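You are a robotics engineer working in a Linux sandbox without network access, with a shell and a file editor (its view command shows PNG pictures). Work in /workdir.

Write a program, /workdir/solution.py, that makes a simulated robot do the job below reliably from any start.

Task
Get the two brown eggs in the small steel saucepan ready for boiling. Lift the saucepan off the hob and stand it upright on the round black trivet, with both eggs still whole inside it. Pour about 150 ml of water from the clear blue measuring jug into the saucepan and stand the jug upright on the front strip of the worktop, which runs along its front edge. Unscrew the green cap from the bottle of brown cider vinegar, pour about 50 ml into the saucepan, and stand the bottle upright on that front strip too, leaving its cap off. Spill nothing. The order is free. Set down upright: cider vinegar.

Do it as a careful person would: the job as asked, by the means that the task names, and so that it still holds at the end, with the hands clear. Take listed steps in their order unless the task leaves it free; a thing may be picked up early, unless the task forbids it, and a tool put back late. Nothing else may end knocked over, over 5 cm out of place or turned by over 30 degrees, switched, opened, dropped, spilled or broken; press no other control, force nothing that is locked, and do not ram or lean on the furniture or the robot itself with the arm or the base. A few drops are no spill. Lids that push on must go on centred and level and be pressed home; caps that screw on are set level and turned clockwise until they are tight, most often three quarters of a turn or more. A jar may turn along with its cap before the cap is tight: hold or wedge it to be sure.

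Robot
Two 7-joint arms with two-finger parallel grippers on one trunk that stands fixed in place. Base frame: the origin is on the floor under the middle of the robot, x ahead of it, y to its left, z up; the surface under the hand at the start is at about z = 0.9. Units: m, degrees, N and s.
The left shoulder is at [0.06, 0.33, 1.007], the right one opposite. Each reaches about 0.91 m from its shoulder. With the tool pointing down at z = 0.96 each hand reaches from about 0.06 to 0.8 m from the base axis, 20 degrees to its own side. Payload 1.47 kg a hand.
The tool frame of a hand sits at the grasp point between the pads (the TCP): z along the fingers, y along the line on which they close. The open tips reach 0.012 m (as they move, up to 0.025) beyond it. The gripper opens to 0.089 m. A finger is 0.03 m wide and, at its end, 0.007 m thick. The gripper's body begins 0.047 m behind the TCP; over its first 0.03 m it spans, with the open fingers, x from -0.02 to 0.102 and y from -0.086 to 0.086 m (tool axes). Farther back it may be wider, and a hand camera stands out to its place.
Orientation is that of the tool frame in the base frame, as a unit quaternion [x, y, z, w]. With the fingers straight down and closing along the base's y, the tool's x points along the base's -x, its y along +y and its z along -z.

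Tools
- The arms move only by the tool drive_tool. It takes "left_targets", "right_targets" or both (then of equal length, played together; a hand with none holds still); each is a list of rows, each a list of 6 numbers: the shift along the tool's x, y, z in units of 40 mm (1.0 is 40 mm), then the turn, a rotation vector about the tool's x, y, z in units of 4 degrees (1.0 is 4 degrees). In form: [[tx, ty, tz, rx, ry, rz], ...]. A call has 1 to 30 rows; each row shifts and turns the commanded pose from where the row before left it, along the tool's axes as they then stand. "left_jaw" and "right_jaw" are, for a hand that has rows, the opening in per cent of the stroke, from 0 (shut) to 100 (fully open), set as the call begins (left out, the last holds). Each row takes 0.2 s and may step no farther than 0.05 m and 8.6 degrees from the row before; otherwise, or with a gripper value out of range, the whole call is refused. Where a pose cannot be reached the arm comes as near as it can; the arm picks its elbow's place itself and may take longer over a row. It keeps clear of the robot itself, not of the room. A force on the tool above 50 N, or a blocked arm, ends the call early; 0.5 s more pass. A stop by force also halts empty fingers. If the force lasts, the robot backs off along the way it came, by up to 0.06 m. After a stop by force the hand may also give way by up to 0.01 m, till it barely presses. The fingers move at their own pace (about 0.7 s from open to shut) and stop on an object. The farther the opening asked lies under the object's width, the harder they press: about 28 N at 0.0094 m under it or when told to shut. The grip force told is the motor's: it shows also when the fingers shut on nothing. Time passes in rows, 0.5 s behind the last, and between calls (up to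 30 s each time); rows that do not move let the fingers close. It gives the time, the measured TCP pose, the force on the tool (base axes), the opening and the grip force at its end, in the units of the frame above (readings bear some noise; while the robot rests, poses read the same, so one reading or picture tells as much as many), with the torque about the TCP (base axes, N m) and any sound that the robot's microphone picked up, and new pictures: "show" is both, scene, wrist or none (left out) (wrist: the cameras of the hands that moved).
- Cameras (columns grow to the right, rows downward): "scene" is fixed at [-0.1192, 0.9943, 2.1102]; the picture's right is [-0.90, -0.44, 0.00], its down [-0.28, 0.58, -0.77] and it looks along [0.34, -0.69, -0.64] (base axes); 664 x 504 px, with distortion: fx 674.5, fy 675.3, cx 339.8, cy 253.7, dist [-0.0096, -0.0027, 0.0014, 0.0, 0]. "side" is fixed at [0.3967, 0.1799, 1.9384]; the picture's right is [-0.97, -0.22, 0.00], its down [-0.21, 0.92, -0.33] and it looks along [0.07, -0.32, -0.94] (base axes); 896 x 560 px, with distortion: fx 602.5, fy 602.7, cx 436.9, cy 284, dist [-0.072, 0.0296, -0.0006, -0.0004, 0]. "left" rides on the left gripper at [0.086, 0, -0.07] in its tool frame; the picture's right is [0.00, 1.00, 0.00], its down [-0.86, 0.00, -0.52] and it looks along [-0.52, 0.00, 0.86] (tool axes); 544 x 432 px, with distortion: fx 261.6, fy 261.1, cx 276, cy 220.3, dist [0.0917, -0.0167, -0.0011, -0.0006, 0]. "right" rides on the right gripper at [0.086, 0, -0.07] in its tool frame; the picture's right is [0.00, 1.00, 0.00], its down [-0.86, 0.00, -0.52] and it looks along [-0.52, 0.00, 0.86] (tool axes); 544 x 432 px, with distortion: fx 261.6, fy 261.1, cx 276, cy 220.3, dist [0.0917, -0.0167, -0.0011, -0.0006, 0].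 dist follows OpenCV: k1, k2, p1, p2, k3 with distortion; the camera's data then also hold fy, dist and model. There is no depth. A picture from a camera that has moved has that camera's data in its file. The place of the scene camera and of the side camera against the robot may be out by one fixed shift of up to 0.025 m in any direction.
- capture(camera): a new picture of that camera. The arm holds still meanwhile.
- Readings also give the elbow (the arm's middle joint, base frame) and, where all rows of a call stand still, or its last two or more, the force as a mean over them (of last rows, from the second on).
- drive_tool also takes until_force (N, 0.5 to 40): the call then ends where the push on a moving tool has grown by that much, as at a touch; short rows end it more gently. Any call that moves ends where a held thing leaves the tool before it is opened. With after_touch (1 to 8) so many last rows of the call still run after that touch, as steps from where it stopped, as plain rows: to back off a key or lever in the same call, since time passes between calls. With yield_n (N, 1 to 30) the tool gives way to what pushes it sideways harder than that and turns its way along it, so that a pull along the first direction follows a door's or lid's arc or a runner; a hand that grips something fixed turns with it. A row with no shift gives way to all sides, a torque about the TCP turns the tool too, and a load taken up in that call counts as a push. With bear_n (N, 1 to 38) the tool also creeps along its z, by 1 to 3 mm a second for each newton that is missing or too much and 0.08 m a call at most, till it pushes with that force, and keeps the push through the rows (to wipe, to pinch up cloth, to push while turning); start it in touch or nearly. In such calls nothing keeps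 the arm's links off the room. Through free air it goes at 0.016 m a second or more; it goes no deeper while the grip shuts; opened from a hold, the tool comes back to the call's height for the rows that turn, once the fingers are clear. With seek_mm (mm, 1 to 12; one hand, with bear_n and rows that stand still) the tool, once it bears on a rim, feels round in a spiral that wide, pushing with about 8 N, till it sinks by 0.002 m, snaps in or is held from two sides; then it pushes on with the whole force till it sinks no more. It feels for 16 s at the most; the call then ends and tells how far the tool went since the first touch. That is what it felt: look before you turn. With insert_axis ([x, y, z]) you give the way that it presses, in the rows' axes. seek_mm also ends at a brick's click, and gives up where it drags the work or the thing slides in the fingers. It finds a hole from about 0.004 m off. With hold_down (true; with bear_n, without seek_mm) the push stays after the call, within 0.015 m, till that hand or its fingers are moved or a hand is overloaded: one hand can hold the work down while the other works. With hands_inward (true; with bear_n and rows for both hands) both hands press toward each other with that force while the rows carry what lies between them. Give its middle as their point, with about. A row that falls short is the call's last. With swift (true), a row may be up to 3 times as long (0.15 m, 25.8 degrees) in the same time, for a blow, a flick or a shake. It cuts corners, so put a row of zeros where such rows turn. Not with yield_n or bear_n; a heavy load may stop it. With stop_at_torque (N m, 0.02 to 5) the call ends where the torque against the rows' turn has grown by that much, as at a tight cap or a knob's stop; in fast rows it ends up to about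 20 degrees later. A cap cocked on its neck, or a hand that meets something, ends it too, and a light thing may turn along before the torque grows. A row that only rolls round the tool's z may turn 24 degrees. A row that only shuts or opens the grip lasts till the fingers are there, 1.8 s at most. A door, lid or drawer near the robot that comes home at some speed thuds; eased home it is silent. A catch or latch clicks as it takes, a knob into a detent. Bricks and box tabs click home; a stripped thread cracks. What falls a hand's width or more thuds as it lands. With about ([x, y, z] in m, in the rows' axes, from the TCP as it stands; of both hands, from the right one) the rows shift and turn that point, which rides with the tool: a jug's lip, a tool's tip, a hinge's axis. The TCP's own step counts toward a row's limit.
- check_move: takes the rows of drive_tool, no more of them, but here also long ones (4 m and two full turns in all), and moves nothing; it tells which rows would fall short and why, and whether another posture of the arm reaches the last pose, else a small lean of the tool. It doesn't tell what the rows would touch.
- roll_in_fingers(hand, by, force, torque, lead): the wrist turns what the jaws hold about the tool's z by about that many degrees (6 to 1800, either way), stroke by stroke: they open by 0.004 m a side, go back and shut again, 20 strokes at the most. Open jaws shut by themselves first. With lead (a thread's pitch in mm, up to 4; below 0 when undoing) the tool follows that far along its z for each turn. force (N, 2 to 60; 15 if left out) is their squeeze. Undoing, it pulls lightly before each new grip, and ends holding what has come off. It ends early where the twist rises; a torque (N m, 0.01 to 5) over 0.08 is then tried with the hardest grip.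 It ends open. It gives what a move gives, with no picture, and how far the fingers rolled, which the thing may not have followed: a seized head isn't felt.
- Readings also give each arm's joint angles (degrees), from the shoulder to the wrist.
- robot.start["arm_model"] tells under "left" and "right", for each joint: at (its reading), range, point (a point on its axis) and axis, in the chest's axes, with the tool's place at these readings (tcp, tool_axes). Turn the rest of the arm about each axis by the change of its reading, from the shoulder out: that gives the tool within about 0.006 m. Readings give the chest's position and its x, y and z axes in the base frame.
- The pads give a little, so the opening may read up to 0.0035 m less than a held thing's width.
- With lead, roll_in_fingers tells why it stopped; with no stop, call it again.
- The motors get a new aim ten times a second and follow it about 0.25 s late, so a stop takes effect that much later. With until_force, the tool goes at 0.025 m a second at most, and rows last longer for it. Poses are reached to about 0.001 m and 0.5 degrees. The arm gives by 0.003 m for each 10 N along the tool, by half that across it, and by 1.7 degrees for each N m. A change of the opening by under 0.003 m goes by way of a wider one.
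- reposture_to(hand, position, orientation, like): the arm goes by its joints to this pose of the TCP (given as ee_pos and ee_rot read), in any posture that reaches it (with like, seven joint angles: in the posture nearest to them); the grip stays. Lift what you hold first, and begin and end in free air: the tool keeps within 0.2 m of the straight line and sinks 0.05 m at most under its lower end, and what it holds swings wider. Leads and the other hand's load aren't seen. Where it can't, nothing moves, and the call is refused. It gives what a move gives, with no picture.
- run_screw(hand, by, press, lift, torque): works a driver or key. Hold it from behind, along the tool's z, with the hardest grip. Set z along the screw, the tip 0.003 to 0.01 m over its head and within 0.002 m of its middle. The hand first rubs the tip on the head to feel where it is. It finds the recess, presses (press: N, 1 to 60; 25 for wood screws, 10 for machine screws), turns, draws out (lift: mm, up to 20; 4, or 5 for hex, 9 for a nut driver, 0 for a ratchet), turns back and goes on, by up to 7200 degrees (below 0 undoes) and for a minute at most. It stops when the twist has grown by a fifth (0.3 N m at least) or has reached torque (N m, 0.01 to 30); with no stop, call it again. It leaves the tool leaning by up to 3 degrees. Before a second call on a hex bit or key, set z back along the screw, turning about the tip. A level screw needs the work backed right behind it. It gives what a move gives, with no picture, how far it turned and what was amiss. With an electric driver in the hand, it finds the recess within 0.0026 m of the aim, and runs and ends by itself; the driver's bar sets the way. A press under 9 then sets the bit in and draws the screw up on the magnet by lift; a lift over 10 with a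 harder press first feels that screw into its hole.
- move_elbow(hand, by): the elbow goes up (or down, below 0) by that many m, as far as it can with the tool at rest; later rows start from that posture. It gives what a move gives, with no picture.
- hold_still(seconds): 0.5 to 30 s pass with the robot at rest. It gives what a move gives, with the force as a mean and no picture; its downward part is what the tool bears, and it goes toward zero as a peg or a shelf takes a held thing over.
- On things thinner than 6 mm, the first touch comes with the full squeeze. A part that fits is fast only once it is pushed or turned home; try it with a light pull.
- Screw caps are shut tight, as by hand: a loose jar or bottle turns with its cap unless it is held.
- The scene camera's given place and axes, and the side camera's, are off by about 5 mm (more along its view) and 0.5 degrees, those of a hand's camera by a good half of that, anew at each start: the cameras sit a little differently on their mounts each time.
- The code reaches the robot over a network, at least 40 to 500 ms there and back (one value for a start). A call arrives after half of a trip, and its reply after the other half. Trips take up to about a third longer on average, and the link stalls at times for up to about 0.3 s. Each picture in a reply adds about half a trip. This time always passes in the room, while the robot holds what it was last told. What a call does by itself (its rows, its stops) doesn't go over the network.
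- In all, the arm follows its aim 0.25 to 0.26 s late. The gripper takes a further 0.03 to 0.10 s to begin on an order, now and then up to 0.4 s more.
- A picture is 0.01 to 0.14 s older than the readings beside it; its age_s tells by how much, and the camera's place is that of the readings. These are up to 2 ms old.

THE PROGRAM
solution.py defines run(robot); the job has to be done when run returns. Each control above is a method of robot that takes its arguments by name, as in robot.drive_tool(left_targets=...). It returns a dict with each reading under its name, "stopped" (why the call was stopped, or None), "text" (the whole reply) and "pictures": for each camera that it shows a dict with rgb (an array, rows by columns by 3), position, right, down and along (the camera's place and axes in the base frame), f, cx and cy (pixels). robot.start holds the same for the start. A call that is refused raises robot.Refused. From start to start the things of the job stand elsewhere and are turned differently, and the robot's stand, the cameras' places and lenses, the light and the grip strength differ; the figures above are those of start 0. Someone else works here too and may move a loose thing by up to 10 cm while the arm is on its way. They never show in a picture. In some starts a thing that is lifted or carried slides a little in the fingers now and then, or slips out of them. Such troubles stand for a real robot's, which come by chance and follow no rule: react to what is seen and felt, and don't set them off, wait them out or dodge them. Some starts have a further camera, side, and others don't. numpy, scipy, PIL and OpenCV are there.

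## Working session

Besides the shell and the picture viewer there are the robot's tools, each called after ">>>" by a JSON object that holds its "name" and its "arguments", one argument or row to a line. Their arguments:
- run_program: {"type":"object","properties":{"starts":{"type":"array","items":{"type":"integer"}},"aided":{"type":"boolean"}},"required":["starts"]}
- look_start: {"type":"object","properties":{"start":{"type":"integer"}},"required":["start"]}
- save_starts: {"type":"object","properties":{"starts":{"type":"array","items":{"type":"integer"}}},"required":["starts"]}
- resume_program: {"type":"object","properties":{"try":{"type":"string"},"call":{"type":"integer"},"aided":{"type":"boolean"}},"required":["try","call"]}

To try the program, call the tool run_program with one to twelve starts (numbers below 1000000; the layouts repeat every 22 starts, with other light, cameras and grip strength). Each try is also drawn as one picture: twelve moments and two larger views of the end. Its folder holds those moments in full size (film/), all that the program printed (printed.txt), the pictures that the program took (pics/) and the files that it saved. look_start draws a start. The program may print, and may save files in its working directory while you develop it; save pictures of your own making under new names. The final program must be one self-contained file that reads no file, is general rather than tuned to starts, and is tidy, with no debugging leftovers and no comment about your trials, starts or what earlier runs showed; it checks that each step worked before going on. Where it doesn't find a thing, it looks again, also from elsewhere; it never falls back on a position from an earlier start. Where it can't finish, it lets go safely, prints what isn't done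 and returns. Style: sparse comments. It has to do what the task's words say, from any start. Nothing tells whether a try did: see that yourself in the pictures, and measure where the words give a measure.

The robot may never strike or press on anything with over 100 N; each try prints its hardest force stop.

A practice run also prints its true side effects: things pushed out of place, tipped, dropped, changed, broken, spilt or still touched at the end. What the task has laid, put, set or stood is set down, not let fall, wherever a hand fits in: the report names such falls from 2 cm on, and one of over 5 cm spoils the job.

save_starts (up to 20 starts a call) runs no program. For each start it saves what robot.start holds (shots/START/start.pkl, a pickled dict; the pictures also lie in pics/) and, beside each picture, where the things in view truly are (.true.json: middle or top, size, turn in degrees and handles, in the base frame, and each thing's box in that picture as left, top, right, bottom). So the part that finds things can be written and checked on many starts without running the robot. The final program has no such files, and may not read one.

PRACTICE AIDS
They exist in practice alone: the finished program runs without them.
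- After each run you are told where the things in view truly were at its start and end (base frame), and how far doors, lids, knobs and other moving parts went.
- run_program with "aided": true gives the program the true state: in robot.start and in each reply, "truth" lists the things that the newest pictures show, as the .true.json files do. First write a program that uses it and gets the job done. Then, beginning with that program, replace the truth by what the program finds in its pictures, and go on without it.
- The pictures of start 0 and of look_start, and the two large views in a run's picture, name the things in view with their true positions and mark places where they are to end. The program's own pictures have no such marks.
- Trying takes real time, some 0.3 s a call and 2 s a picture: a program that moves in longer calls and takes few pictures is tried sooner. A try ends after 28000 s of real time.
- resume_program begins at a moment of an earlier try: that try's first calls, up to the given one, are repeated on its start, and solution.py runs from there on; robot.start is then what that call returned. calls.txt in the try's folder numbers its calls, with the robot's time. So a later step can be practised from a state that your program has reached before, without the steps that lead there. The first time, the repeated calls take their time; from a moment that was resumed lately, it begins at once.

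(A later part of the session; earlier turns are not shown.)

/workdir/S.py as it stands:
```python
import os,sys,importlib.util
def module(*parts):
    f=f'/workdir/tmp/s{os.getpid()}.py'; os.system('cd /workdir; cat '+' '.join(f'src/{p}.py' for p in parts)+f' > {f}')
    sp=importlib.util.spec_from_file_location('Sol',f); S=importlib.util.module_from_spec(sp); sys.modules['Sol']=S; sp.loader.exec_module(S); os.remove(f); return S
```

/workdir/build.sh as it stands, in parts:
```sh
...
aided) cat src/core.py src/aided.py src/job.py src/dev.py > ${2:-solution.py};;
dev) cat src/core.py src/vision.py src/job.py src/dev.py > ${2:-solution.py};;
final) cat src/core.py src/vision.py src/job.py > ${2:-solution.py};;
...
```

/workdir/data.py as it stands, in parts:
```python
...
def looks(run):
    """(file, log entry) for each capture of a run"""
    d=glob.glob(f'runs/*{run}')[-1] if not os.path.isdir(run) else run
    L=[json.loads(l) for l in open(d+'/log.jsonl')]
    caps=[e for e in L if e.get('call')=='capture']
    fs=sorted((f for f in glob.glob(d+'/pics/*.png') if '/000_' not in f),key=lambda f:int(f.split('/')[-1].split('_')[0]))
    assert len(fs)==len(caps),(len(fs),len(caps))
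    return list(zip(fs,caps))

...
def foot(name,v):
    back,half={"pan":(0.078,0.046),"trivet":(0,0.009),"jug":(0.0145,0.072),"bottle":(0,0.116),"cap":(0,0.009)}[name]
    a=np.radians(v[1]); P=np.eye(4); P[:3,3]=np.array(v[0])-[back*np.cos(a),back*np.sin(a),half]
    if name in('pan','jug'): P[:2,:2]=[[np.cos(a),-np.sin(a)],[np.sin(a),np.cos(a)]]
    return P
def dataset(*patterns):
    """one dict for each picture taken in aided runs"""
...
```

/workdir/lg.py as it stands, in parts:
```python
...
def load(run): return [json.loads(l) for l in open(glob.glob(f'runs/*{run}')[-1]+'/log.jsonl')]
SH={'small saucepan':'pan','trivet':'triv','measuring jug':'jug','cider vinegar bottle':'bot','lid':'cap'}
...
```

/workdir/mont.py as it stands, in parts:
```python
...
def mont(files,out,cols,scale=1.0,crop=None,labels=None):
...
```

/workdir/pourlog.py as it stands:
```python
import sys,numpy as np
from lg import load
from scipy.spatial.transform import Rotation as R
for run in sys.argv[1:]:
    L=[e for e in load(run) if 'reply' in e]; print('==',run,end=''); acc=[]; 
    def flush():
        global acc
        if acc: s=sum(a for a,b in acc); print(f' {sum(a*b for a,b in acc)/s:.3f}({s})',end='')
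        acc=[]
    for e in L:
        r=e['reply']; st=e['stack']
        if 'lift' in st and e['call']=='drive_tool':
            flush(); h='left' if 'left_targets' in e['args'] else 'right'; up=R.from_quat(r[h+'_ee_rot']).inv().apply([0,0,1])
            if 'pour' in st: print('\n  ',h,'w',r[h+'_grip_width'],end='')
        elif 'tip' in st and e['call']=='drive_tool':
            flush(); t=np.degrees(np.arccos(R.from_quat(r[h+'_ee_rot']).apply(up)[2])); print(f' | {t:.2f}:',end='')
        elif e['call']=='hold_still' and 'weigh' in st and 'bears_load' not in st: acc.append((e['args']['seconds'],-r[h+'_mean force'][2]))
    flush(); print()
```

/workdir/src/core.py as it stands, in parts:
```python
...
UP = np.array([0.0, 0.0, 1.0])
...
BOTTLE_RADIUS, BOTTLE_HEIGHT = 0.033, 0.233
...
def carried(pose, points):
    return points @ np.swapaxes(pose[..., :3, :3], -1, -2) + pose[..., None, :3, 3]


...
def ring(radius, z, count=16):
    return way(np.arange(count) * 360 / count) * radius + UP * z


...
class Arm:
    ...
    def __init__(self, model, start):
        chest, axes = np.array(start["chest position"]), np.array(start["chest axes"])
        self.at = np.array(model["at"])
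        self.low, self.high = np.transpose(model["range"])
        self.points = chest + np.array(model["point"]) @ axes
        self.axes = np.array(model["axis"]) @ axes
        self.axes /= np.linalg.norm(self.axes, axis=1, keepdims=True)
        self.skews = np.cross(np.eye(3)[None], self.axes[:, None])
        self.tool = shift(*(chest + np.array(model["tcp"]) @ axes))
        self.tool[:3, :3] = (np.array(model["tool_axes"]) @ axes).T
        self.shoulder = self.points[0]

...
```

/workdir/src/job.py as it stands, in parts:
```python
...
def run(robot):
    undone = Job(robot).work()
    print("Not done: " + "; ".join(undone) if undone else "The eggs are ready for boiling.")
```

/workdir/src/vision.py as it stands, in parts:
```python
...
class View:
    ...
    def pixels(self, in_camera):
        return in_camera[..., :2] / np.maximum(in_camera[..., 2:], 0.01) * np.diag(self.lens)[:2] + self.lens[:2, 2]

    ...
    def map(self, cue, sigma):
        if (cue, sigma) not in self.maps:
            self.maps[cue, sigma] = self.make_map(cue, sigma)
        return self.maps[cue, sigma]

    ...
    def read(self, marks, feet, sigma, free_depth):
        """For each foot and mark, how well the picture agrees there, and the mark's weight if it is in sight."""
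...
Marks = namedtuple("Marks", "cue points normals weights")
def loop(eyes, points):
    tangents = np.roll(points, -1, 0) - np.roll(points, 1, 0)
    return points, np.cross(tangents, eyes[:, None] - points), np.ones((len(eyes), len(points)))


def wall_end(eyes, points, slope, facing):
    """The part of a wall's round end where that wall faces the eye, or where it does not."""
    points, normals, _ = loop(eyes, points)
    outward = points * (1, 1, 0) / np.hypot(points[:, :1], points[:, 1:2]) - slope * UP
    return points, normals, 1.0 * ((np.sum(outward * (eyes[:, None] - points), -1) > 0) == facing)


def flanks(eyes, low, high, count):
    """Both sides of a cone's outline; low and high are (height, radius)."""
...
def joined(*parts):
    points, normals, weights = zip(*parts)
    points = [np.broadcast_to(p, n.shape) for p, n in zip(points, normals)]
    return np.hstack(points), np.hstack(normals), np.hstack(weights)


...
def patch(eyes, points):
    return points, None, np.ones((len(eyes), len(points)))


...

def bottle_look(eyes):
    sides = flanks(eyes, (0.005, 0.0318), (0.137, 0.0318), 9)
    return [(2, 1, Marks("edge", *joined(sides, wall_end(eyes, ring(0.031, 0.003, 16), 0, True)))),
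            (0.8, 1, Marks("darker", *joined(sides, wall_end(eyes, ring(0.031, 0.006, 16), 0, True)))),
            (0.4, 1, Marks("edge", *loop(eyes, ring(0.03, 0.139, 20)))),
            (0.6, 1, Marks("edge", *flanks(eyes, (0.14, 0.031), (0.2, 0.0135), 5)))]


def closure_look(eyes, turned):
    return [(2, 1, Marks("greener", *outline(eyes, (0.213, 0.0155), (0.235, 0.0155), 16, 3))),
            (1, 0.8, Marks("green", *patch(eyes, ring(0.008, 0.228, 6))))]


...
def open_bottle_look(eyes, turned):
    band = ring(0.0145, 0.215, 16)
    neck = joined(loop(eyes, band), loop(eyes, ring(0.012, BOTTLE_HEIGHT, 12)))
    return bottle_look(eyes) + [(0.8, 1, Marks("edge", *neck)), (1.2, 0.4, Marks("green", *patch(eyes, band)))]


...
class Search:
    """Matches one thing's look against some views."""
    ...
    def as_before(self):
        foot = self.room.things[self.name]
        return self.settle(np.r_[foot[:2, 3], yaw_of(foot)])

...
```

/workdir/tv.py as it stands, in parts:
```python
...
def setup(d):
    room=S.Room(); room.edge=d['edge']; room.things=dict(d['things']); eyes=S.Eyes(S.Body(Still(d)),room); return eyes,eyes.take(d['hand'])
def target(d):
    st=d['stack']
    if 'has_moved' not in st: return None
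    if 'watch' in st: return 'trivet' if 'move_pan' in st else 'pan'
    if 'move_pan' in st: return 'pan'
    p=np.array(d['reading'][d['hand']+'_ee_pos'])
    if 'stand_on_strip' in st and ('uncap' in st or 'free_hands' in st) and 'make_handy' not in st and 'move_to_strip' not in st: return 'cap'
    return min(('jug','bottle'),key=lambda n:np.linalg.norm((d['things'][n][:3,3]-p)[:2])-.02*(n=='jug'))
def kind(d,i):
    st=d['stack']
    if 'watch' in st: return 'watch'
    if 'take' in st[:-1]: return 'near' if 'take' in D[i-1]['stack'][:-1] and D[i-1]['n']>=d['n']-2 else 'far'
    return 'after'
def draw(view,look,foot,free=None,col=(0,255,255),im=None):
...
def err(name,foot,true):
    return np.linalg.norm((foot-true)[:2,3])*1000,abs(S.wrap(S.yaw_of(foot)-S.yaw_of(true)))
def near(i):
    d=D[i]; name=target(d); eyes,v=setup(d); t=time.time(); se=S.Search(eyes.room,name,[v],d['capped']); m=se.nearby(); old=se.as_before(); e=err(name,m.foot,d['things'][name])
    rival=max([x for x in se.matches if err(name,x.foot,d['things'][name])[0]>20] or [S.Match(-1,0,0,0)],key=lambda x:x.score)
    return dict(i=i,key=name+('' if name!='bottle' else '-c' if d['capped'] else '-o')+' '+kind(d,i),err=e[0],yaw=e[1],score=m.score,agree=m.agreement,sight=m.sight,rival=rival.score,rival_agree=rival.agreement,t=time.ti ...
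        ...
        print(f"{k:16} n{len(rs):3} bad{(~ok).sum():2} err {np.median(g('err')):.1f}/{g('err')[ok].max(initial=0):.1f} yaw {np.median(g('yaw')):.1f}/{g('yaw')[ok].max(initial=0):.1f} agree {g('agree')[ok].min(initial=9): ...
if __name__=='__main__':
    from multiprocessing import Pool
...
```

View /workdir/runs/008_start204/film.png

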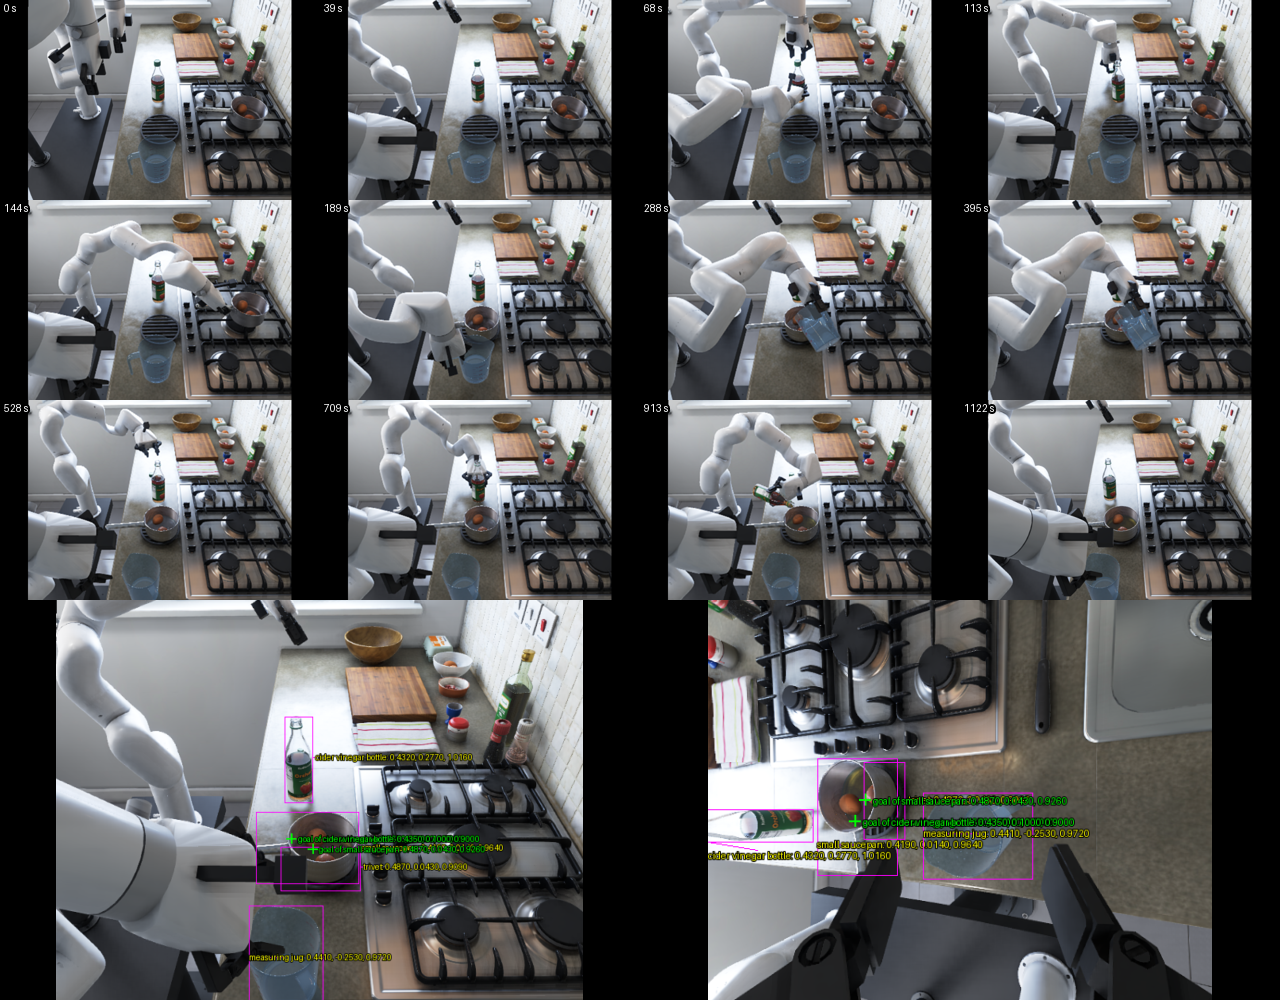

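```bash
cd /workdir && export OMP_NUM_THREADS=1; sed -i "s/glob.glob(f'runs\/\*{run}')\[-1\]/sorted(glob.glob(f'runs\/*{run}'))[-1]/" lg.py data.py; python pourlog.py start205 start209 | cut -c1-330; python dist.py start205 start209 | sed "s/'[0-9]* STOP _run_code>uncap>unscrew it has come off its thread and is still held',\?//; s/_run_code>//g" | cut -c1-900; python lg.py start204 0 999 | grep -n "lift" | cut -c1-240;  python lg.py start214 0 999 | grep "NOTE" | grep bottle | cut -c1-200
```

```text
== start205
   right w 0.0504 4.030(60) | 53.41: 4.020(19) | 61.59: 3.980(4) | 69.45: 2.803(19) | 71.01: 2.681(49) | 71.80: 2.551(49) | 0.59:
   left w 0.0636 7.360(90) | 72.94: 7.350(4) | 74.60: 7.280(4) | 76.39: 7.370(4) | 78.08: 7.360(4) | 79.98: 7.370(4) | 81.76: 6.953(79) | 82.06: 6.923(79) | 82.30: 6.778(79) | 0.29:
== start209
   right w 0.0504 4.000(60) | 53.63: 3.980(4) | 61.43: 3.980(4) | 69.69: 2.817(19) | 71.08: 2.586(49) | 71.54: 2.548(49) | 0.24:
   left w 0.0652 7.367(90) | 73.25: 7.300(4) | 74.57: 7.300(4) | 76.30: 7.250(4) | 77.78: 7.550(4) | 80.11: 7.400(4) | 82.23: 6.919(79) | 0.52:
start205 real 4660 [ '75 slide jug [0.001 0.001 0.017] tilt 1 watch>take>picture']
start209 real 3461 [ '118 slide bot [-0.006 -0.     0.001] tilt 1 watch>take>picture']
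59:49 t144 r354 drive move_pan>lift>go>follow left [0.754 0.054 1.032] q[18, 31, 9, 79, -41, 38, 56] w0.024 F[-0.5, 0.1, -6.1] pan[[0.789, 0.057, 1.013], -175.0, 1]
60:50 t145 r361 hold_ move_pan>lift>bears_load>weigh  1s Fz -6.01 -0.12
83:68 t190 r476 drive pour>lift>go>follow right [ 0.396 -0.182  1.028] q[-22, -33, 37, 131, 20, 72, 79] w0.050 F[-0.1, 0.4, -5.3] jug[[0.456, -0.166, 0.991], -163.0, 0]
84:69 t192 r480 hold_ pour>lift>bears_load>weigh  1s Fz -0.02 -3.9
136:116 t540 r2199 drive pour>lift>go>follow left [0.476 0.262 1.01 ] q[-3, -6, -20, 142, 79, 83, -136] w0.064 F[1.7, 2.0, 3.6] bot[[0.477, 0.259, 1.017], 39.0, 0]
137:117 t542 r2203 hold_ pour>lift>bears_load>weigh  1s Fz 2.58 -0.04
168:141 t615 r2382 drive pour>lift>go>follow left [0.477 0.26  1.008] q[-3, 5, -22, 129, 70, 97, -138] w0.065 F[0.3, 0.4, -8.0] bot[[0.477, 0.259, 1.019], 39.0, 0]
169:142 t616 r2387 hold_ pour>lift>bears_load>weigh  1s Fz -7.27 -0.16
8 NOTE {'found': 'bottle', 'sure': True, 'at': [0.554, 0.317, 0.9], 'yaw': 0.0, 'agree': 0.77, 'sight': 2.0, 'edge': 0.3540000000000002}
14 NOTE {'found': 'bottle', 'sure': True, 'at': [0.552, 0.317, 0.9], 'yaw': 0.0, 'agree': 0.6, 'sight': 1.0, 'edge': 0.3540000000000002}
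16 NOTE {'checked': 'bottle', 'change': False}
102 NOTE {'found': 'bottle', 'sure': True, 'at': [0.55, 0.3135, 0.9], 'yaw': 0.0, 'agree': 0.6, 'sight': 1.0, 'edge': 0.3540000000000002}
104 NOTE {'checked': 'bottle', 'change': False}
145 NOTE {'found': 'bottle', 'sure': True, 'at': [0.483, 0.3601, 0.9], 'yaw': 0.0, 'agree': 0.59, 'sight': 1.0, 'edge': 0.3540000000000002}
155 NOTE {'found': 'bottle', 'sure': False, 'at': [0.485, 0.3651, 0.9], 'yaw': 0.0, 'agree': 0.42, 'sight': 1.35, 'edge': 0.3540000000000002}
163 NOTE {'found': 'bottle', 'sure': False, 'at': [0.486, 0.3641, 0.9], 'yaw': 0.0, 'agree': 0.4, 'sight': 3.37, 'edge': 0.3540000000000002}
171 NOTE {'found': 'bottle', 'sure': False, 'at': [0.485, 0.3641, 0.9], 'yaw': 0.0, 'agree': 0.43, 'sight': 4.55, 'edge': 0.3540000000000002}
179 NOTE {'found': 'bottle', 'sure': True, 'at': [0.485, 0.3651, 0.9], 'yaw': 0.0, 'agree': 0.46, 'sight': 1.37, 'edge': 0.3540000000000002}
```

```bash
cd /workdir && export OMP_NUM_THREADS=1; python lg.py start204 108 142 | sed 's/_run_code>//; s/_run_module_as_main>//' | cut -c1-250; for s in 204 205 209 208 211 212 214 216; do python lg.py start$s 0 999 | grep "NOTE" | grep "'bottle', 'sure" | sed "s/.*'sure': //; s/'at.*'agree'://; s/, 'edge.*//; s/'sight'://" | tr '\n' '|'; echo; done
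```

```text
108 t507 r2120 move_ pour>stand_on_strip>stand_by right [ 0.38  -0.346  1.271] q[-34, -42, 3, 113, 35, 89, -19] w0.071 F[0.4, 0.8, -0.1]
109 t527 r2167 drive take>enter>go>follow left [0.446 0.343 1.14 ] q[-11, -16, -26, 131, 67, 96, -118] w0.044 F[-0.2, -0.1, -0.2]
110 t0 r2170 captu take>has_moved>take>picture left
110 NOTE {'found': 'bottle', 'sure': True, 'at': [0.4785, 0.2609, 0.9], 'yaw': 0.0, 'agree': 0.69, 'sight': 1.0, 'edge': 0.30200000000000016}
111 t530 r2174 drive pour>take>go>follow left [0.448 0.346 0.991] q[-11, 1, -28, 137, 69, 95, -141] w0.089 F[-0.2, 0.1, 0.5]
112 t0 r2176 captu pour>take>take>picture left
112 NOTE {'checked': 'bottle', 'change': False}
113 t532 r2180 drive close_on>go_exactly>go>follow left [0.447 0.346 0.99 ] q[-11, 1, -28, 138, 68, 95, -141] w0.089 F[0.5, 0.5, -0.2]
114 t536 r2188 drive take>close_on>go>follow left [0.476 0.262 0.988] q[-3, -2, -20, 142, 79, 84, -140] w0.089 F[-0.4, 0.0, -0.6]
115 t538 r2193 drive pour>take>jaw left [0.477 0.262 0.988] q[-3, -2, -20, 142, 79, 84, -139] w0.064 F[-0.1, 0.2, 1.3]
116 t540 r2199 drive pour>lift>go>follow left [0.476 0.262 1.01 ] q[-3, -6, -20, 142, 79, 83, -136] w0.064 F[1.7, 2.0, 3.6] bot[[0.477, 0.259, 1.017], 39.0, 0]
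117 t542 r2203 hold_ pour>lift>bears_load>weigh  1s Fz 2.58 -0.04
118 t544 r2206 hold_ free_hands>bears_load>weigh  1s Fz 2.46 0.0
119 t545 r2208 drive free_hands>release>jaw left [0.476 0.261 1.009] q[-3, -6, -20, 142, 78, 83, -136] w0.089 F[0.1, 0.7, -0.2]
120 t548 r2211 drive free_hands>release>go>follow left [0.444 0.346 1.009] q[-11, -2, -28, 137, 68, 95, -139] w0.089 F[-0.3, 0.7, 0.1]
121 t549 r2214 drive free_hands>release>go>follow left [0.445 0.348 1.16 ] q[-11, -16, -26, 128, 67, 98, -116] w0.089 F[0.2, 0.1, -0.2]
122 t551 r2217 drive enter_any>enter>go>follow right [ 0.412 -0.221  1.29 ] q[-38, -43, 28, 102, 24, 85, -6] w0.071 F[-1.2, -2.1, -0.4]
123 t0 r2219 captu survey>take>picture right
124 t554 r2222 drive survey>follow right [ 0.469 -0.218  1.29 ] q[-36, -53, 31, 123, 35, 49, -12] w0.071 F[-0.7, -0.4, -0.3]
125 t0 r2224 captu survey>take>picture right
126 t558 r2231 drive enter_any>enter>go>follow left [0.412 0.22  1.291] q[-35, -43, 27, 103, 23, 83, -4] w0.089 F[0.2, 0.4, 0.1]
127 t0 r2234 captu survey>take>picture left
128 t560 r2238 drive survey>follow left [0.47  0.218 1.291] q[-33, -51, 30, 122, 31, 49, -9] w0.089 F[0.0, 0.9, -0.8]
129 t0 r2240 captu survey>take>picture left
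129 NOTE {'found': 'trivet', 'sure': True, 'at': [0.487, 0.042, 0.9], 'yaw': 0.0, 'agree': 0.58, 'sight': 1.78, 'edge': 0.30200000000000016}
129 NOTE {'found': 'pan', 'sure': True, 'at': [0.4941, 0.0324, 0.918], 'yaw': -165.0, 'agree': 0.8, 'sight': 2.31, 'edge': 0.30200000000000016}
129 NOTE {'found': 'jug', 'sure': True, 'at': [0.432, -0.2446, 0.9], 'yaw': -58.0, 'agree': 0.89, 'sight': 1.88, 'edge': 0.30200000000000016}
129 NOTE {'found': 'bottle', 'sure': True, 'at': [0.4775, 0.2619, 0.9], 'yaw': 0.0, 'agree': 0.72, 'sight': 1.93, 'edge': 0.30200000000000016}
129 NOTE {'found': 'cap', 'sure': True, 'at': [0.429, 0.4797, 0.9], 'yaw': 0.0, 'agree': 0.86, 'sight': 1.0, 'edge': 0.30200000000000016}
130 t574 r2276 drive enter_any>enter>go>follow right [ 0.379 -0.337  1.271] q[-30, -43, 2, 114, 33, 87, -16] w0.071 F[-0.4, -0.1, 0.0]
131 t576 r2278 move_ survey>stand_by right [ 0.378 -0.337  1.271] q[-30, -43, 2, 114, 33, 87, -16] w0.071 F[1.2, 0.5, -0.5]
132 t578 r2284 drive enter_any>enter>go>follow left [0.377 0.421 1.27 ] q[-29, -35, -6, 109, 30, 90, -24] w0.089 F[-0.6, -0.6, -0.5]
133 t579 r2287 move_ survey>stand_by left [0.377 0.421 1.27 ] q[-29, -35, -6, 109, 30, 90, -24] w0.089 F[-0.3, -0.6, -0.8]
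134 t601 r2344 drive take>enter>go>follow left [0.471 0.354 1.14 ] q[-9, 3, -29, 111, 66, 114, -123] w0.089 F[0.3, 0.3, -0.2]
135 t0 r2348 captu take>has_moved>take>picture left
135 NOTE {'found': 'bottle', 'sure': True, 'at': [0.4775, 0.2599, 0.9], 'yaw': 0.0, 'agree': 0.67, 'sight': 1.0, 'edge': 0.30200000000000016}
136 t604 r2353 drive pour>take>go>follow left [0.468 0.348 0.989] q[-10, 15, -27, 121, 64, 108, -143] w0.089 F[0.2, 0.3, -0.1]
137 t0 r2356 captu pour>take>take>picture left
137 NOTE {'checked': 'bottle', 'change': False}
138 t606 r2361 drive close_on>go_exactly>go>follow left [0.469 0.35  0.99 ] q[-10, 15, -27, 120, 64, 108, -143] w0.089 F[-0.5, 0.6, 0.5]
139 t611 r2370 drive take>close_on>go>follow left [0.476 0.261 0.99 ] q[-3, 8, -22, 129, 70, 97, -140] w0.089 F[0.6, 0.2, 0.0]
140 t613 r2376 drive pour>take>jaw left [0.477 0.261 0.99 ] q[-3, 8, -22, 129, 70, 97, -140] w0.065 F[0.2, -0.2, -0.5]
141 t615 r2382 drive pour>lift>go>follow left [0.477 0.26  1.008] q[-3, 5, -22, 129, 70, 97, -138] w0.065 F[0.3, 0.4, -8.0] bot[[0.477, 0.259, 1.019], 39.0, 0]
142 t616 r2387 hold_ pour>lift>bears_load>weigh  1s Fz -7.27 -0.16
True,  0.92,  1.94|True,  0.68,  1.0|True,  0.69,  1.0|True,  0.72,  1.93|True,  0.67,  1.0|True,  0.63,  1.0|True,  0.54,  1.88|
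True,  0.74,  1.67|True,  0.73,  1.0|True,  0.58,  1.0|True,  0.58,  1.0|False,  0.39,  1.82|False,  0.38,  3.82|True,  0.46,  5.12|
True,  0.63,  2.82|True,  0.72,  1.0|True,  0.67,  1.0|True,  0.56,  1.0|True,  0.48,  2.38|
True,  0.84,  2.28|True,  0.69,  1.0|True,  0.68,  1.0|True,  0.65,  1.0|True,  0.59,  2.22|
True,  0.63,  1.5|True,  0.6,  1.0|True,  0.52,  1.0|True,  0.48,  1.0|True,  0.44,  0.81|
True,  0.72,  0.98|True,  0.74,  1.0|True,  0.75,  1.0|True,  0.72,  1.0|True,  0.73,  1.0|True,  0.69,  1.16|
True,  0.77,  2.0|True,  0.6,  1.0|True,  0.6,  1.0|True,  0.59,  1.0|False,  0.42,  1.35|False,  0.4,  3.37|False,  0.43,  4.55|True,  0.46,  1.37|
True,  0.63,  1.74|True,  0.63,  1.0|True,  0.78,  1.0|True,  0.66,  1.0|False,  0.42,  1.69|True,  0.49,  3.67|
```

```bash
cd /workdir && export OMP_NUM_THREADS=1 OPENBLAS_NUM_THREADS=1; cat > mkD.py <<'EOF'
import pickle
from data import dataset
D=pickle.load(open('tmp/D.pkl','rb')); have={d['run'] for d in D}
import sys
new=[d for d in dataset(*sys.argv[1:]) if d['run'] not in have]; print(len(D),len(new)); pickle.dump(D+new,open('tmp/D.pkl','wb'))
EOF
python mkD.py '008_*'; python - <<'EOF'
import re
s=open('tv.py').read()
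s=s.replace("room.things=dict(d['things']); eyes=","room.things={k:v for k,v in d['things'].items() if k!='cap' or not d['capped']}; room.capped=d['capped']; eyes=").replace("[v],d['capped'])","[v])").replace("st=d['stack']\n    if 'has_moved' not in st: return None","st=d['stack']\n    if 'has_moved' not in st and 'watch' not in st: return None")
open('tv.py','w').write(s)
EOF
cat > t5.py <<'EOF'
from tv import *
ims=[];lab=[]
for run in('008_start214','008_start205','008_start211'):
    idx=[i for i,d in enumerate(D) if d['run']==run and 'survey' in d['stack'] and not d['capped']]
    for i in idx[:12]:
        eyes,v=setup(D[i]); s=S.Search(eyes.room,'bottle',[v]); m=s.as_before()
        if m.sight>.5 and len([l for l in lab if run[-3:] in l])<3:
            ft=D[i]['things']['bottle'][None]; eyes_=np.einsum("ni,nij->nj", v.eye - ft[:, :3, 3], ft[:, :3, :3]); parts=[]
            for imp,full,mk in s.look(eyes_,False):
                val,w=v.read(mk,m.foot[None],1,s.free_depths[0]); parts.append(round(float(min((val*w).sum()/(w.sum()+1e-9)/full,1)),2))
            print(run,i,round(m.agreement,2),round(m.sight,2),parts)
            im=draw(v,s.look,m.foot); raw=np.uint8(np.clip(np.exp(v.logs)-10,0,255))[...,::-1]
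            u,w=v.pixels(S.carried(v.to_camera@m.foot,np.array([[0,0,.14]])))[0].astype(int); u=np.clip(u,80,464); w=np.clip(w,80,352)
            ims.append(np.hstack([raw[w-80:w+80,u-80:u+80],im[w-80:w+80,u-80:u+80]])); lab.append(f'{run[-3:]} {i}')
mont(ims,'v/m.png',3,1.4,labels=lab)
EOF
python t5.py 2>&1 | tail -30 | cut -c1-260
```

```text
702 256
008_start214 912 0.45 1.0 [0.62, 0.08, 0.48, 0.2, 0.63, 0.42]
008_start214 916 0.41 1.0 [0.72, -0.1, 0.58, -0.01, 0.47, 0.32]
008_start214 917 0.38 1.0 [0.67, 0.0, 0.46, -0.16, 0.54, 0.26]
008_start205 762 0.35 1.0 [0.56, 0.2, 0.5, -0.32, 0.68, 0.16]
008_start205 763 0.45 0.82 [0.6, 0.23, 0.58, -0.26, 0.62, 0.41]
008_start205 766 0.39 1.0 [0.6, -0.02, 0.5, -0.24, 0.62, 0.4]
008_start211 852 0.45 0.7 [0.7, -0.38, 0.36, 0.11, 0.43, 0.81]
```

View /workdir/v/m.png

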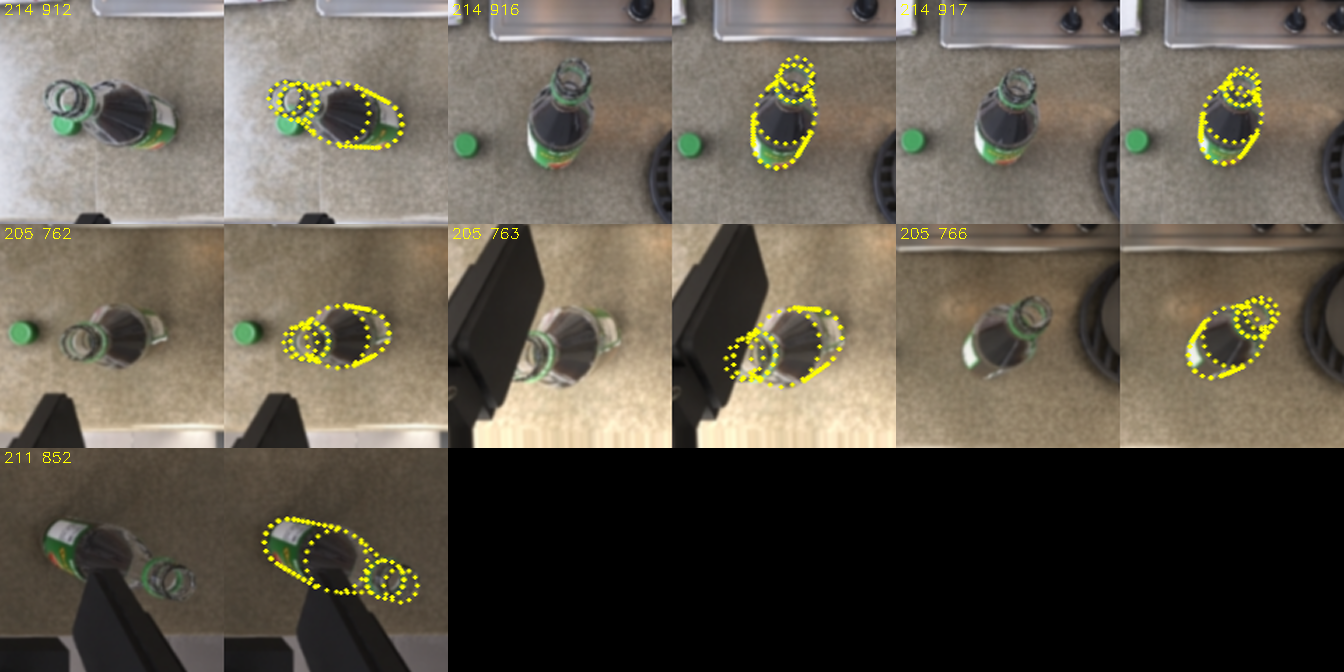

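```bash
cd /workdir && export OMP_NUM_THREADS=1 OPENBLAS_NUM_THREADS=1; cat > t6.py <<'EOF'
from tv import *
from Sol import *
def cands(eyes):
    sides = flanks(eyes, (0.005, 0.0318), (0.137, 0.0318), 9); foot=wall_end(eyes, ring(0.031, 0.003, 16), 0, True)
    c={'e sides':Marks('edge',*sides),'e foot':Marks('edge',*foot),'d sides':Marks('darker',*sides),'d foot':Marks('darker',*foot),
       'd upper':Marks('darker',*flanks(eyes, (0.105, 0.0318), (0.125, 0.0318), 3)),'shoulder':Marks("edge", *flanks(eyes, (0.14, 0.031), (0.2, 0.0135), 5))}
    for z in(.1,.11,.12,.13,.139):
        c[f'e{z}']=Marks('edge',*loop(eyes,ring(.0305,z,20)))
        c[f'dn{z}']=Marks('darker',*wall_end(eyes,ring(.0315,z,20),0,True))
        c[f'df{z}']=Marks('darker',*wall_end(eyes,ring(.03,z,20),0,False))
    band = ring(0.0145, 0.215, 16)
    c['band']=Marks('edge',*loop(eyes,band)); c['lip']=Marks('edge',*loop(eyes, ring(0.012, BOTTLE_HEIGHT, 12))); c['gband']=Marks('green',*patch(eyes,band))
    c['neck']=Marks("edge", *flanks(eyes, (0.2, 0.0135), (0.233, 0.0135), 3))
    p,n,w=wall_end(eyes,ring(.031,.06,16),0,True); c['label']=Marks('green',p,None,w)
    return c
def one(i):
    d=D[i]; eyes,v=setup(d); s=S.Search(eyes.room,'bottle',[v]); m=s.as_before()
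    if m.sight<.6 or err('bottle',m.foot,d['things']['bottle'])[0]>8: return None
    ft=m.foot[None]; e=np.einsum("ni,nij->nj", v.eye - ft[:, :3, 3], ft[:, :3, :3]); out={}
    sg=int(np.clip(round(.5*260*.003/max(np.linalg.norm(e-.1*UP),.15)),1,8))
    for k,mk in cands(e).items():
        val,w=v.read(mk,ft,sg,s.free_depths[0]); out[k]=float((val*w).sum()/w.sum()) if w.sum()>1 else np.nan
    poured=d['run'].startswith('008') and d['n']>140
    return ('survey' if 'survey' in d['stack'] else kind(d,i))+(' cap' if d['capped'] else ' low' if poured else ' open'),out
if __name__=='__main__':
    from multiprocessing import Pool
    idx=[i for i,d in enumerate(D) if ('survey' in d['stack'] or target(d)=='bottle')]
    R=[r for r in Pool(2).map(one,idx) if r]; keys=sorted({k for k,_ in R}); print(' '*9,*[f'{k:>11}' for k in keys]); print(' '*9,*[f'{sum(k==kk for kk,_ in R):>11}' for k in keys])
    for c in R[0][1]: print(f'{c:9}',*[f"{np.nanmean(x):5.2f}/{np.nanpercentile(x,10):5.2f}" for k in keys for x in [[o[c] for kk,o in R if kk==k]]])
EOF
python t6.py 2>&1 | grep -v Warn | tail -32 | cut -c1-200
```

```text
  for c in R[0][1]: print(f'{c:9}',*[f"{np.nanmean(x):5.2f}/{np.nanpercentile(x,10):5.2f}" for k in keys for x in [[o[c] for kk,o in R if kk==k]]])
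  return _nanquantile_unchecked(
           after open     far cap     far low    far open   near open  survey cap  survey low survey open
                   16          28           8          26          14          43          22          32
e sides    0.83/ 0.70  0.89/ 0.75  0.76/ 0.62  0.86/ 0.68  0.87/ 0.73  0.84/ 0.61  0.72/ 0.59  0.87/ 0.73
e foot     0.59/ 0.49  0.65/ 0.45  0.52/ 0.30  0.63/ 0.53  0.52/ 0.42  0.76/ 0.52  0.62/ 0.41  0.74/ 0.48
d sides    0.11/-0.23  0.55/ 0.24  0.13/-0.12  0.17/-0.15 -0.06/-0.48  0.65/ 0.36  0.43/ 0.12  0.74/ 0.58
d foot     0.06/-0.36  0.40/ 0.15  0.13/-0.22  0.15/-0.21  0.27/ 0.00  0.39/-0.08  0.01/-0.48  0.46/ 0.02
d upper    0.68/ 0.24  0.93/ 0.85  0.30/ 0.10  0.76/ 0.62 -0.07/-0.50  0.89/ 0.77  0.56/ 0.35  0.86/ 0.71
shoulder   0.43/ 0.25  0.58/ 0.33  0.46/ 0.32  0.48/ 0.30  0.62/ 0.47  0.08/-0.38  0.14/-0.27  0.35/-0.38
e0.1       0.14/ 0.04  0.17/ 0.08  0.16/ 0.07  0.14/ 0.06 -0.01/-0.15  0.41/ 0.25  0.49/ 0.36  0.42/ 0.22
dn0.1      0.18/-0.02  0.23/ 0.06  0.22/ 0.05  0.14/-0.04 -0.04/-0.13  0.63/ 0.39  0.54/ 0.28  0.65/ 0.35
df0.1      0.17/ 0.05  0.27/ 0.16  0.28/ 0.21  0.15/ 0.06 -0.08/-0.32  0.42/ 0.22  0.47/ 0.21  0.41/ 0.27
e0.11      0.29/ 0.12  0.29/ 0.14  0.35/ 0.23  0.27/ 0.16  0.12/ 0.01  0.45/ 0.27  0.52/ 0.37  0.46/ 0.38
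dn0.11     0.48/ 0.31  0.57/ 0.38  0.40/ 0.24  0.42/ 0.29  0.01/-0.35  0.72/ 0.48  0.53/ 0.23  0.65/ 0.29
df0.11     0.23/ 0.08  0.32/ 0.26  0.44/ 0.35  0.16/ 0.02  0.14/ 0.01  0.42/ 0.20  0.46/ 0.27  0.40/ 0.15
e0.12      0.37/ 0.17  0.31/ 0.23  0.58/ 0.46  0.30/ 0.16  0.09/-0.08  0.53/ 0.41  0.51/ 0.44  0.49/ 0.35
dn0.12     0.55/ 0.35  0.57/ 0.40  0.30/ 0.12  0.55/ 0.33  0.21/ 0.01  0.78/ 0.54  0.53/ 0.30  0.71/ 0.52
df0.12     0.22/-0.04  0.37/ 0.30  0.53/ 0.29  0.21/ 0.09  0.21/ 0.09  0.43/ 0.18  0.41/ 0.21  0.43/ 0.20
e0.13      0.42/ 0.36  0.55/ 0.48  0.39/ 0.30  0.46/ 0.42 -0.12/-0.20  0.55/ 0.37  0.48/ 0.41  0.51/ 0.39
dn0.13     0.34/ 0.11  0.51/ 0.26  0.22/ 0.15  0.39/ 0.14  0.03/-0.13  0.78/ 0.63  0.56/ 0.30  0.69/ 0.49
df0.13     0.22/-0.16  0.61/ 0.51 -0.24/-0.34  0.38/ 0.28  0.16/ 0.09  0.42/ 0.15  0.20/-0.08  0.44/ 0.25
e0.139     0.49/ 0.32  0.59/ 0.49  0.38/ 0.32  0.52/ 0.44  0.17/-0.10  0.47/ 0.32  0.48/ 0.39  0.51/ 0.30
dn0.139    0.14/-0.04 -0.22/-0.64  0.21/ 0.09  0.14/-0.00 -0.37/-0.59  0.61/ 0.10  0.64/ 0.45  0.44/-0.40
df0.139    0.09/-0.14  0.28/ 0.13 -0.19/-0.28  0.13/-0.06  0.17/-0.00  0.35/ 0.12  0.16/-0.08  0.42/ 0.17
band       0.57/ 0.47  0.57/ 0.44  0.63/ 0.56  0.54/ 0.46   nan/  nan  0.55/ 0.41  0.62/ 0.46  0.68/ 0.51
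lip        0.43/ 0.31  0.54/ 0.32  0.50/ 0.37  0.45/ 0.30   nan/  nan  0.72/ 0.56  0.59/ 0.45  0.59/ 0.45
gband      0.47/ 0.41  0.78/ 0.62  0.42/ 0.35  0.48/ 0.40   nan/  nan  0.80/ 0.72  0.13/ 0.04  0.14/ 0.02
neck       0.43/ 0.22  0.50/ 0.31  0.35/ 0.14  0.31/ 0.11   nan/  nan  0.71/ 0.57  0.65/ 0.35  0.74/ 0.60
label      0.20/ 0.00  0.20/ 0.00  0.08/ 0.00  0.18/ 0.00  0.19/ 0.01  0.05/ 0.00  0.10/ 0.00  0.10/ 0.00
```

```bash
cd /workdir && export OMP_NUM_THREADS=1 OPENBLAS_NUM_THREADS=1; python - <<'EOF'
s=open('src/vision.py').read()
a=s.index('def bottle_look'); b=s.index('def closure_look')
s=s[:a]+'''def bottle_look(eyes):
    body = joined(flanks(eyes, (0.005, 0.0318), (0.137, 0.0318), 9), wall_end(eyes, ring(0.031, 0.003, 16), 0, True))
    vinegar = joined(flanks(eyes, (0.105, 0.0318), (0.125, 0.0318), 4), wall_end(eyes, ring(0.0315, 0.118, 16), 0, True))
    shoulder = joined(loop(eyes, ring(0.0305, 0.135, 16)), flanks(eyes, (0.14, 0.031), (0.2, 0.0135), 5))
    return [(2, 1, Marks("edge", *body)), (0.8, 1, Marks("darker", *vinegar)), (0.8, 1, Marks("edge", *shoulder))]


'''+s[b:]
s=s.replace('''    neck = joined(loop(eyes, band), loop(eyes, ring(0.012, BOTTLE_HEIGHT, 12)))
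    return bottle_look(eyes) + [(0.8, 1, Marks("edge", *neck)), (1.2, 0.4, Marks("green", *patch(eyes, band)))]''','''    neck = joined(loop(eyes, band), loop(eyes, ring(0.012, BOTTLE_HEIGHT, 12)), flanks(eyes, (0.2, 0.0135), (0.233, 0.0135), 3))
    return bottle_look(eyes) + [(1, 1, Marks("edge", *neck)), (0.8, 0.3, Marks("green", *patch(eyes, band)))]''')
open('src/vision.py','w').write(s)
EOF
cat > t7.py <<'EOF'
from tv import *
def held(d):
    h=d['hand']; r=d['reading']
    if r[h+'_finger_force']<3: return None
    w=r[h+'_grip_width']; return 'bottle' if w>.058 else 'jugtop' if w>.045 else 'pan' if .02<w<.029 else 'jugside' if w<.015 else None
if __name__=='__main__':
    ims=[];lab=[]
    for k in('pan','jugtop','jugside','bottle'):
        idx=[i for i,d in enumerate(D) if held(d)==k and '_carry_look' in d['stack']]; print(k,len(idx))
        for i in idx[1::max(len(idx)//3,1)][:3]:
            eyes,v=setup(D[i]); n=k[:3] if 'jug' in k else k; s=S.Search(eyes.room,n,[v]); ims.append(draw(v,s.look,D[i]['things'][n],s.free_depths[0])); lab.append(f'{k} {i}')
    mont(ims,'v/m.png',3,.8,labels=lab)
EOF
python t7.py 2>&1 | tail
```

```text
pan 24
jugtop 46
jugside 8
bottle 48
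```

View /workdir/v/m.png

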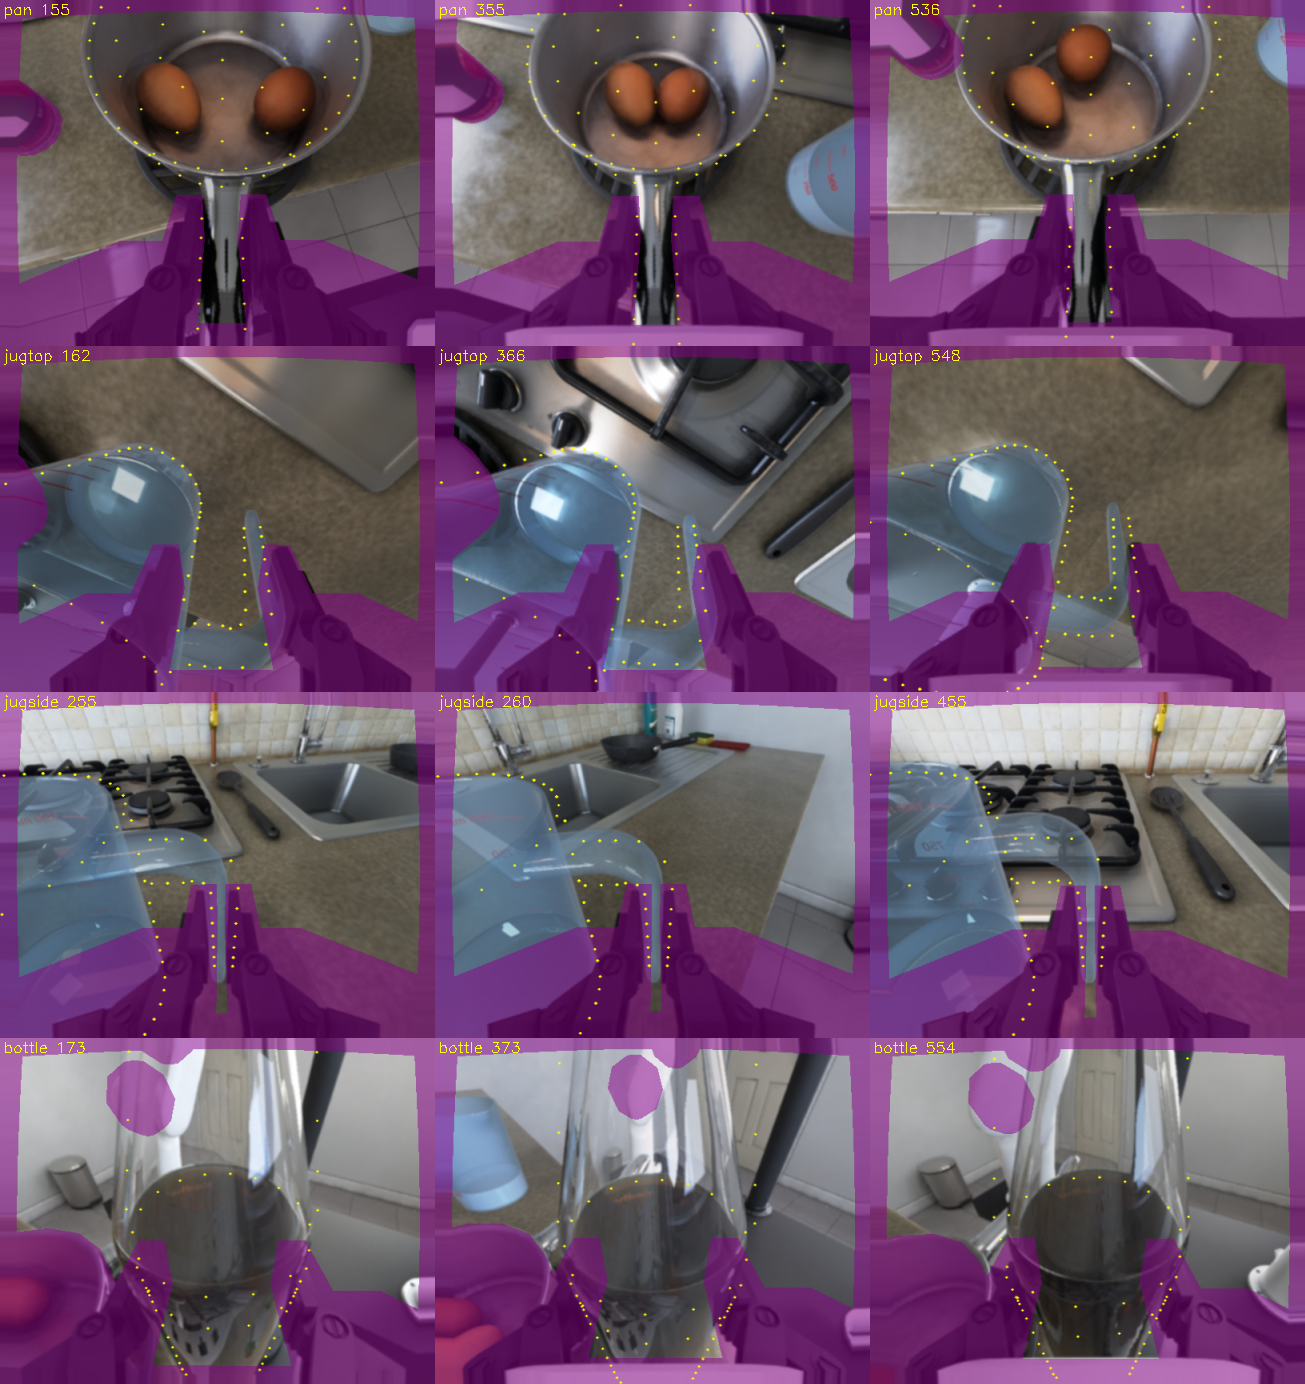

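```bash
cd /workdir && export OMP_NUM_THREADS=1; cat > slides.py <<'EOF'
"""every change of a held thing's place in the hand"""
import sys,glob,json,numpy as np
from lg import SH
from scipy.spatial.transform import Rotation as R
for d in sorted(x for p in sys.argv[1:] for x in glob.glob(f'runs/{p}')):
    L=[e for e in map(json.loads,open(d+'/log.jsonl')) if 'reply' in e and e['call']!='capture']; rel={}; t0={}; holds=0; out=[]
    for e in L:
        r=e['reply']
        for h in('left','right'):
            if r[h+'_finger_force']<3: rel.pop(h,None); t0.pop(h,None); continue
            p=np.array(r[h+'_ee_pos']); c=[(np.linalg.norm(np.array(v[0])-p),k) for k,v in e['truth'].items() if k in SH and k!='lid']
            if not c or min(c)[0]>.09 or .029<r[h+'_grip_width']<.04: continue
            k=min(c)[1]; q=R.from_quat(r[h+'_ee_rot']).inv().apply(np.array(e['truth'][k][0])-p)
            if 'lift' in e['stack'] and h not in t0: t0[h]=r['time']; holds+=1
            if h in rel and np.linalg.norm(q-rel[h][0])>.0035: out.append(f"{SH[k]} {((q-rel[h][0])*1000).round()} tilt{e['truth'][k][2]} n{rel[h][2]}-{e['n']} t+{rel[h][1]-t0.get(h,0):.0f}..{r['time']-t0.get(h,0):.0f} {e['stack'][-3]}")
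            rel[h]=(q,r['time'],e['n'])
    if out: print(d[5:],holds,out)
EOF
python slides.py '006*' '007*' '008*' | cut -c1-420; grep -h '"n": 116' runs/008_start204/log.jsonl | python -c "
import sys,json
for l in sys.stdin: print(json.loads(l).get('text','')[:900])"
```

```text
006_start101 4 ['bot [ 5.  4. -1.] tilt60 n117-119 t+68..74 tip', 'bot [ 2. -4. -1.] tilt5 n120-121 t+76..81 tip']
006_start124 3 ['bot [-4. -0.  0.] tilt0 n199-200 t+284..288 carry']
007_start204 3 ['pan [-0.  0.  8.] tilt2 n108-111 t+2..8 carry']
007_start205 3 ['jug [1. 1. 5.] tilt0 n74-77 t+5..9 carry', 'bot [-4.  0. -1.] tilt1 n116-118 t+27..32 carry']
007_start209 3 ['pan [-0.  0.  5.] tilt1 n53-56 t+2..9 carry', 'jug [ 0.  1. 13.] tilt1 n76-79 t+4..11 carry']
008_start204 4 ['bot [-21.   0.   3.] tilt0 n115-116 t+-2..0 lift', 'bot [-15.   0.   2.] tilt0 n140-141 t+-2..0 lift']
008_start205 3 ['jug [ 1.  1. 17.] tilt1 n72-74 t+64..68 carry']
008_start209 3 ['bot [-6. -0.  1.] tilt1 n115-117 t+94..99 carry']
008_start212 3 ['pan [-2. -1.  5.] tilt4 n55-57 t+2..9 carry']
008_start214 3 ['jug [1. 1. 3.] tilt0 n92-93 t+180..184 carry']
time: 540.5
left_ee_pos: [0.4761, 0.2618, 1.0104]
left_ee_rot: [0.628, -0.438, 0.53, 0.365]
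left_wrist_force: [1.7, 2.0, 3.6]
left_ft_torque: [0.06, -0.01, -0.04]
left_grip_width: 0.0639
left_finger_force: 27.7
left_joint angles: [-3.8, -6.1, -20.5, 142.4, 79.0, 83.7, -136.7]
left_elbow: [0.0778, 0.3499, 1.3]
right_ee_pos: [0.3802, -0.3456, 1.2707]
right_ee_rot: [0.946, -0.051, 0.262, -0.186]
right_wrist_force: [-0.1, -0.1, 0.3]
right_ft_torque: [-0.02, 0.02, 0.01]
right_grip_width: 0.0714
right_finger_force: 0.1
right_joint angles: [-34.5, -42.1, 3.8, 113.5, 35.5, 89.4, -19.2]
right_elbow: [-0.0693, -0.2376, 1.2597]
left joints allow a turn about the tool's z of: [30.0, -310.0]
chest position: [-0.0001, 0.0002, 1.0069]
chest axes: [[1.0, 0.0, 0.0], [0.0, 1.0, 0.0], [0.0, 0.0, 1.0]]
```

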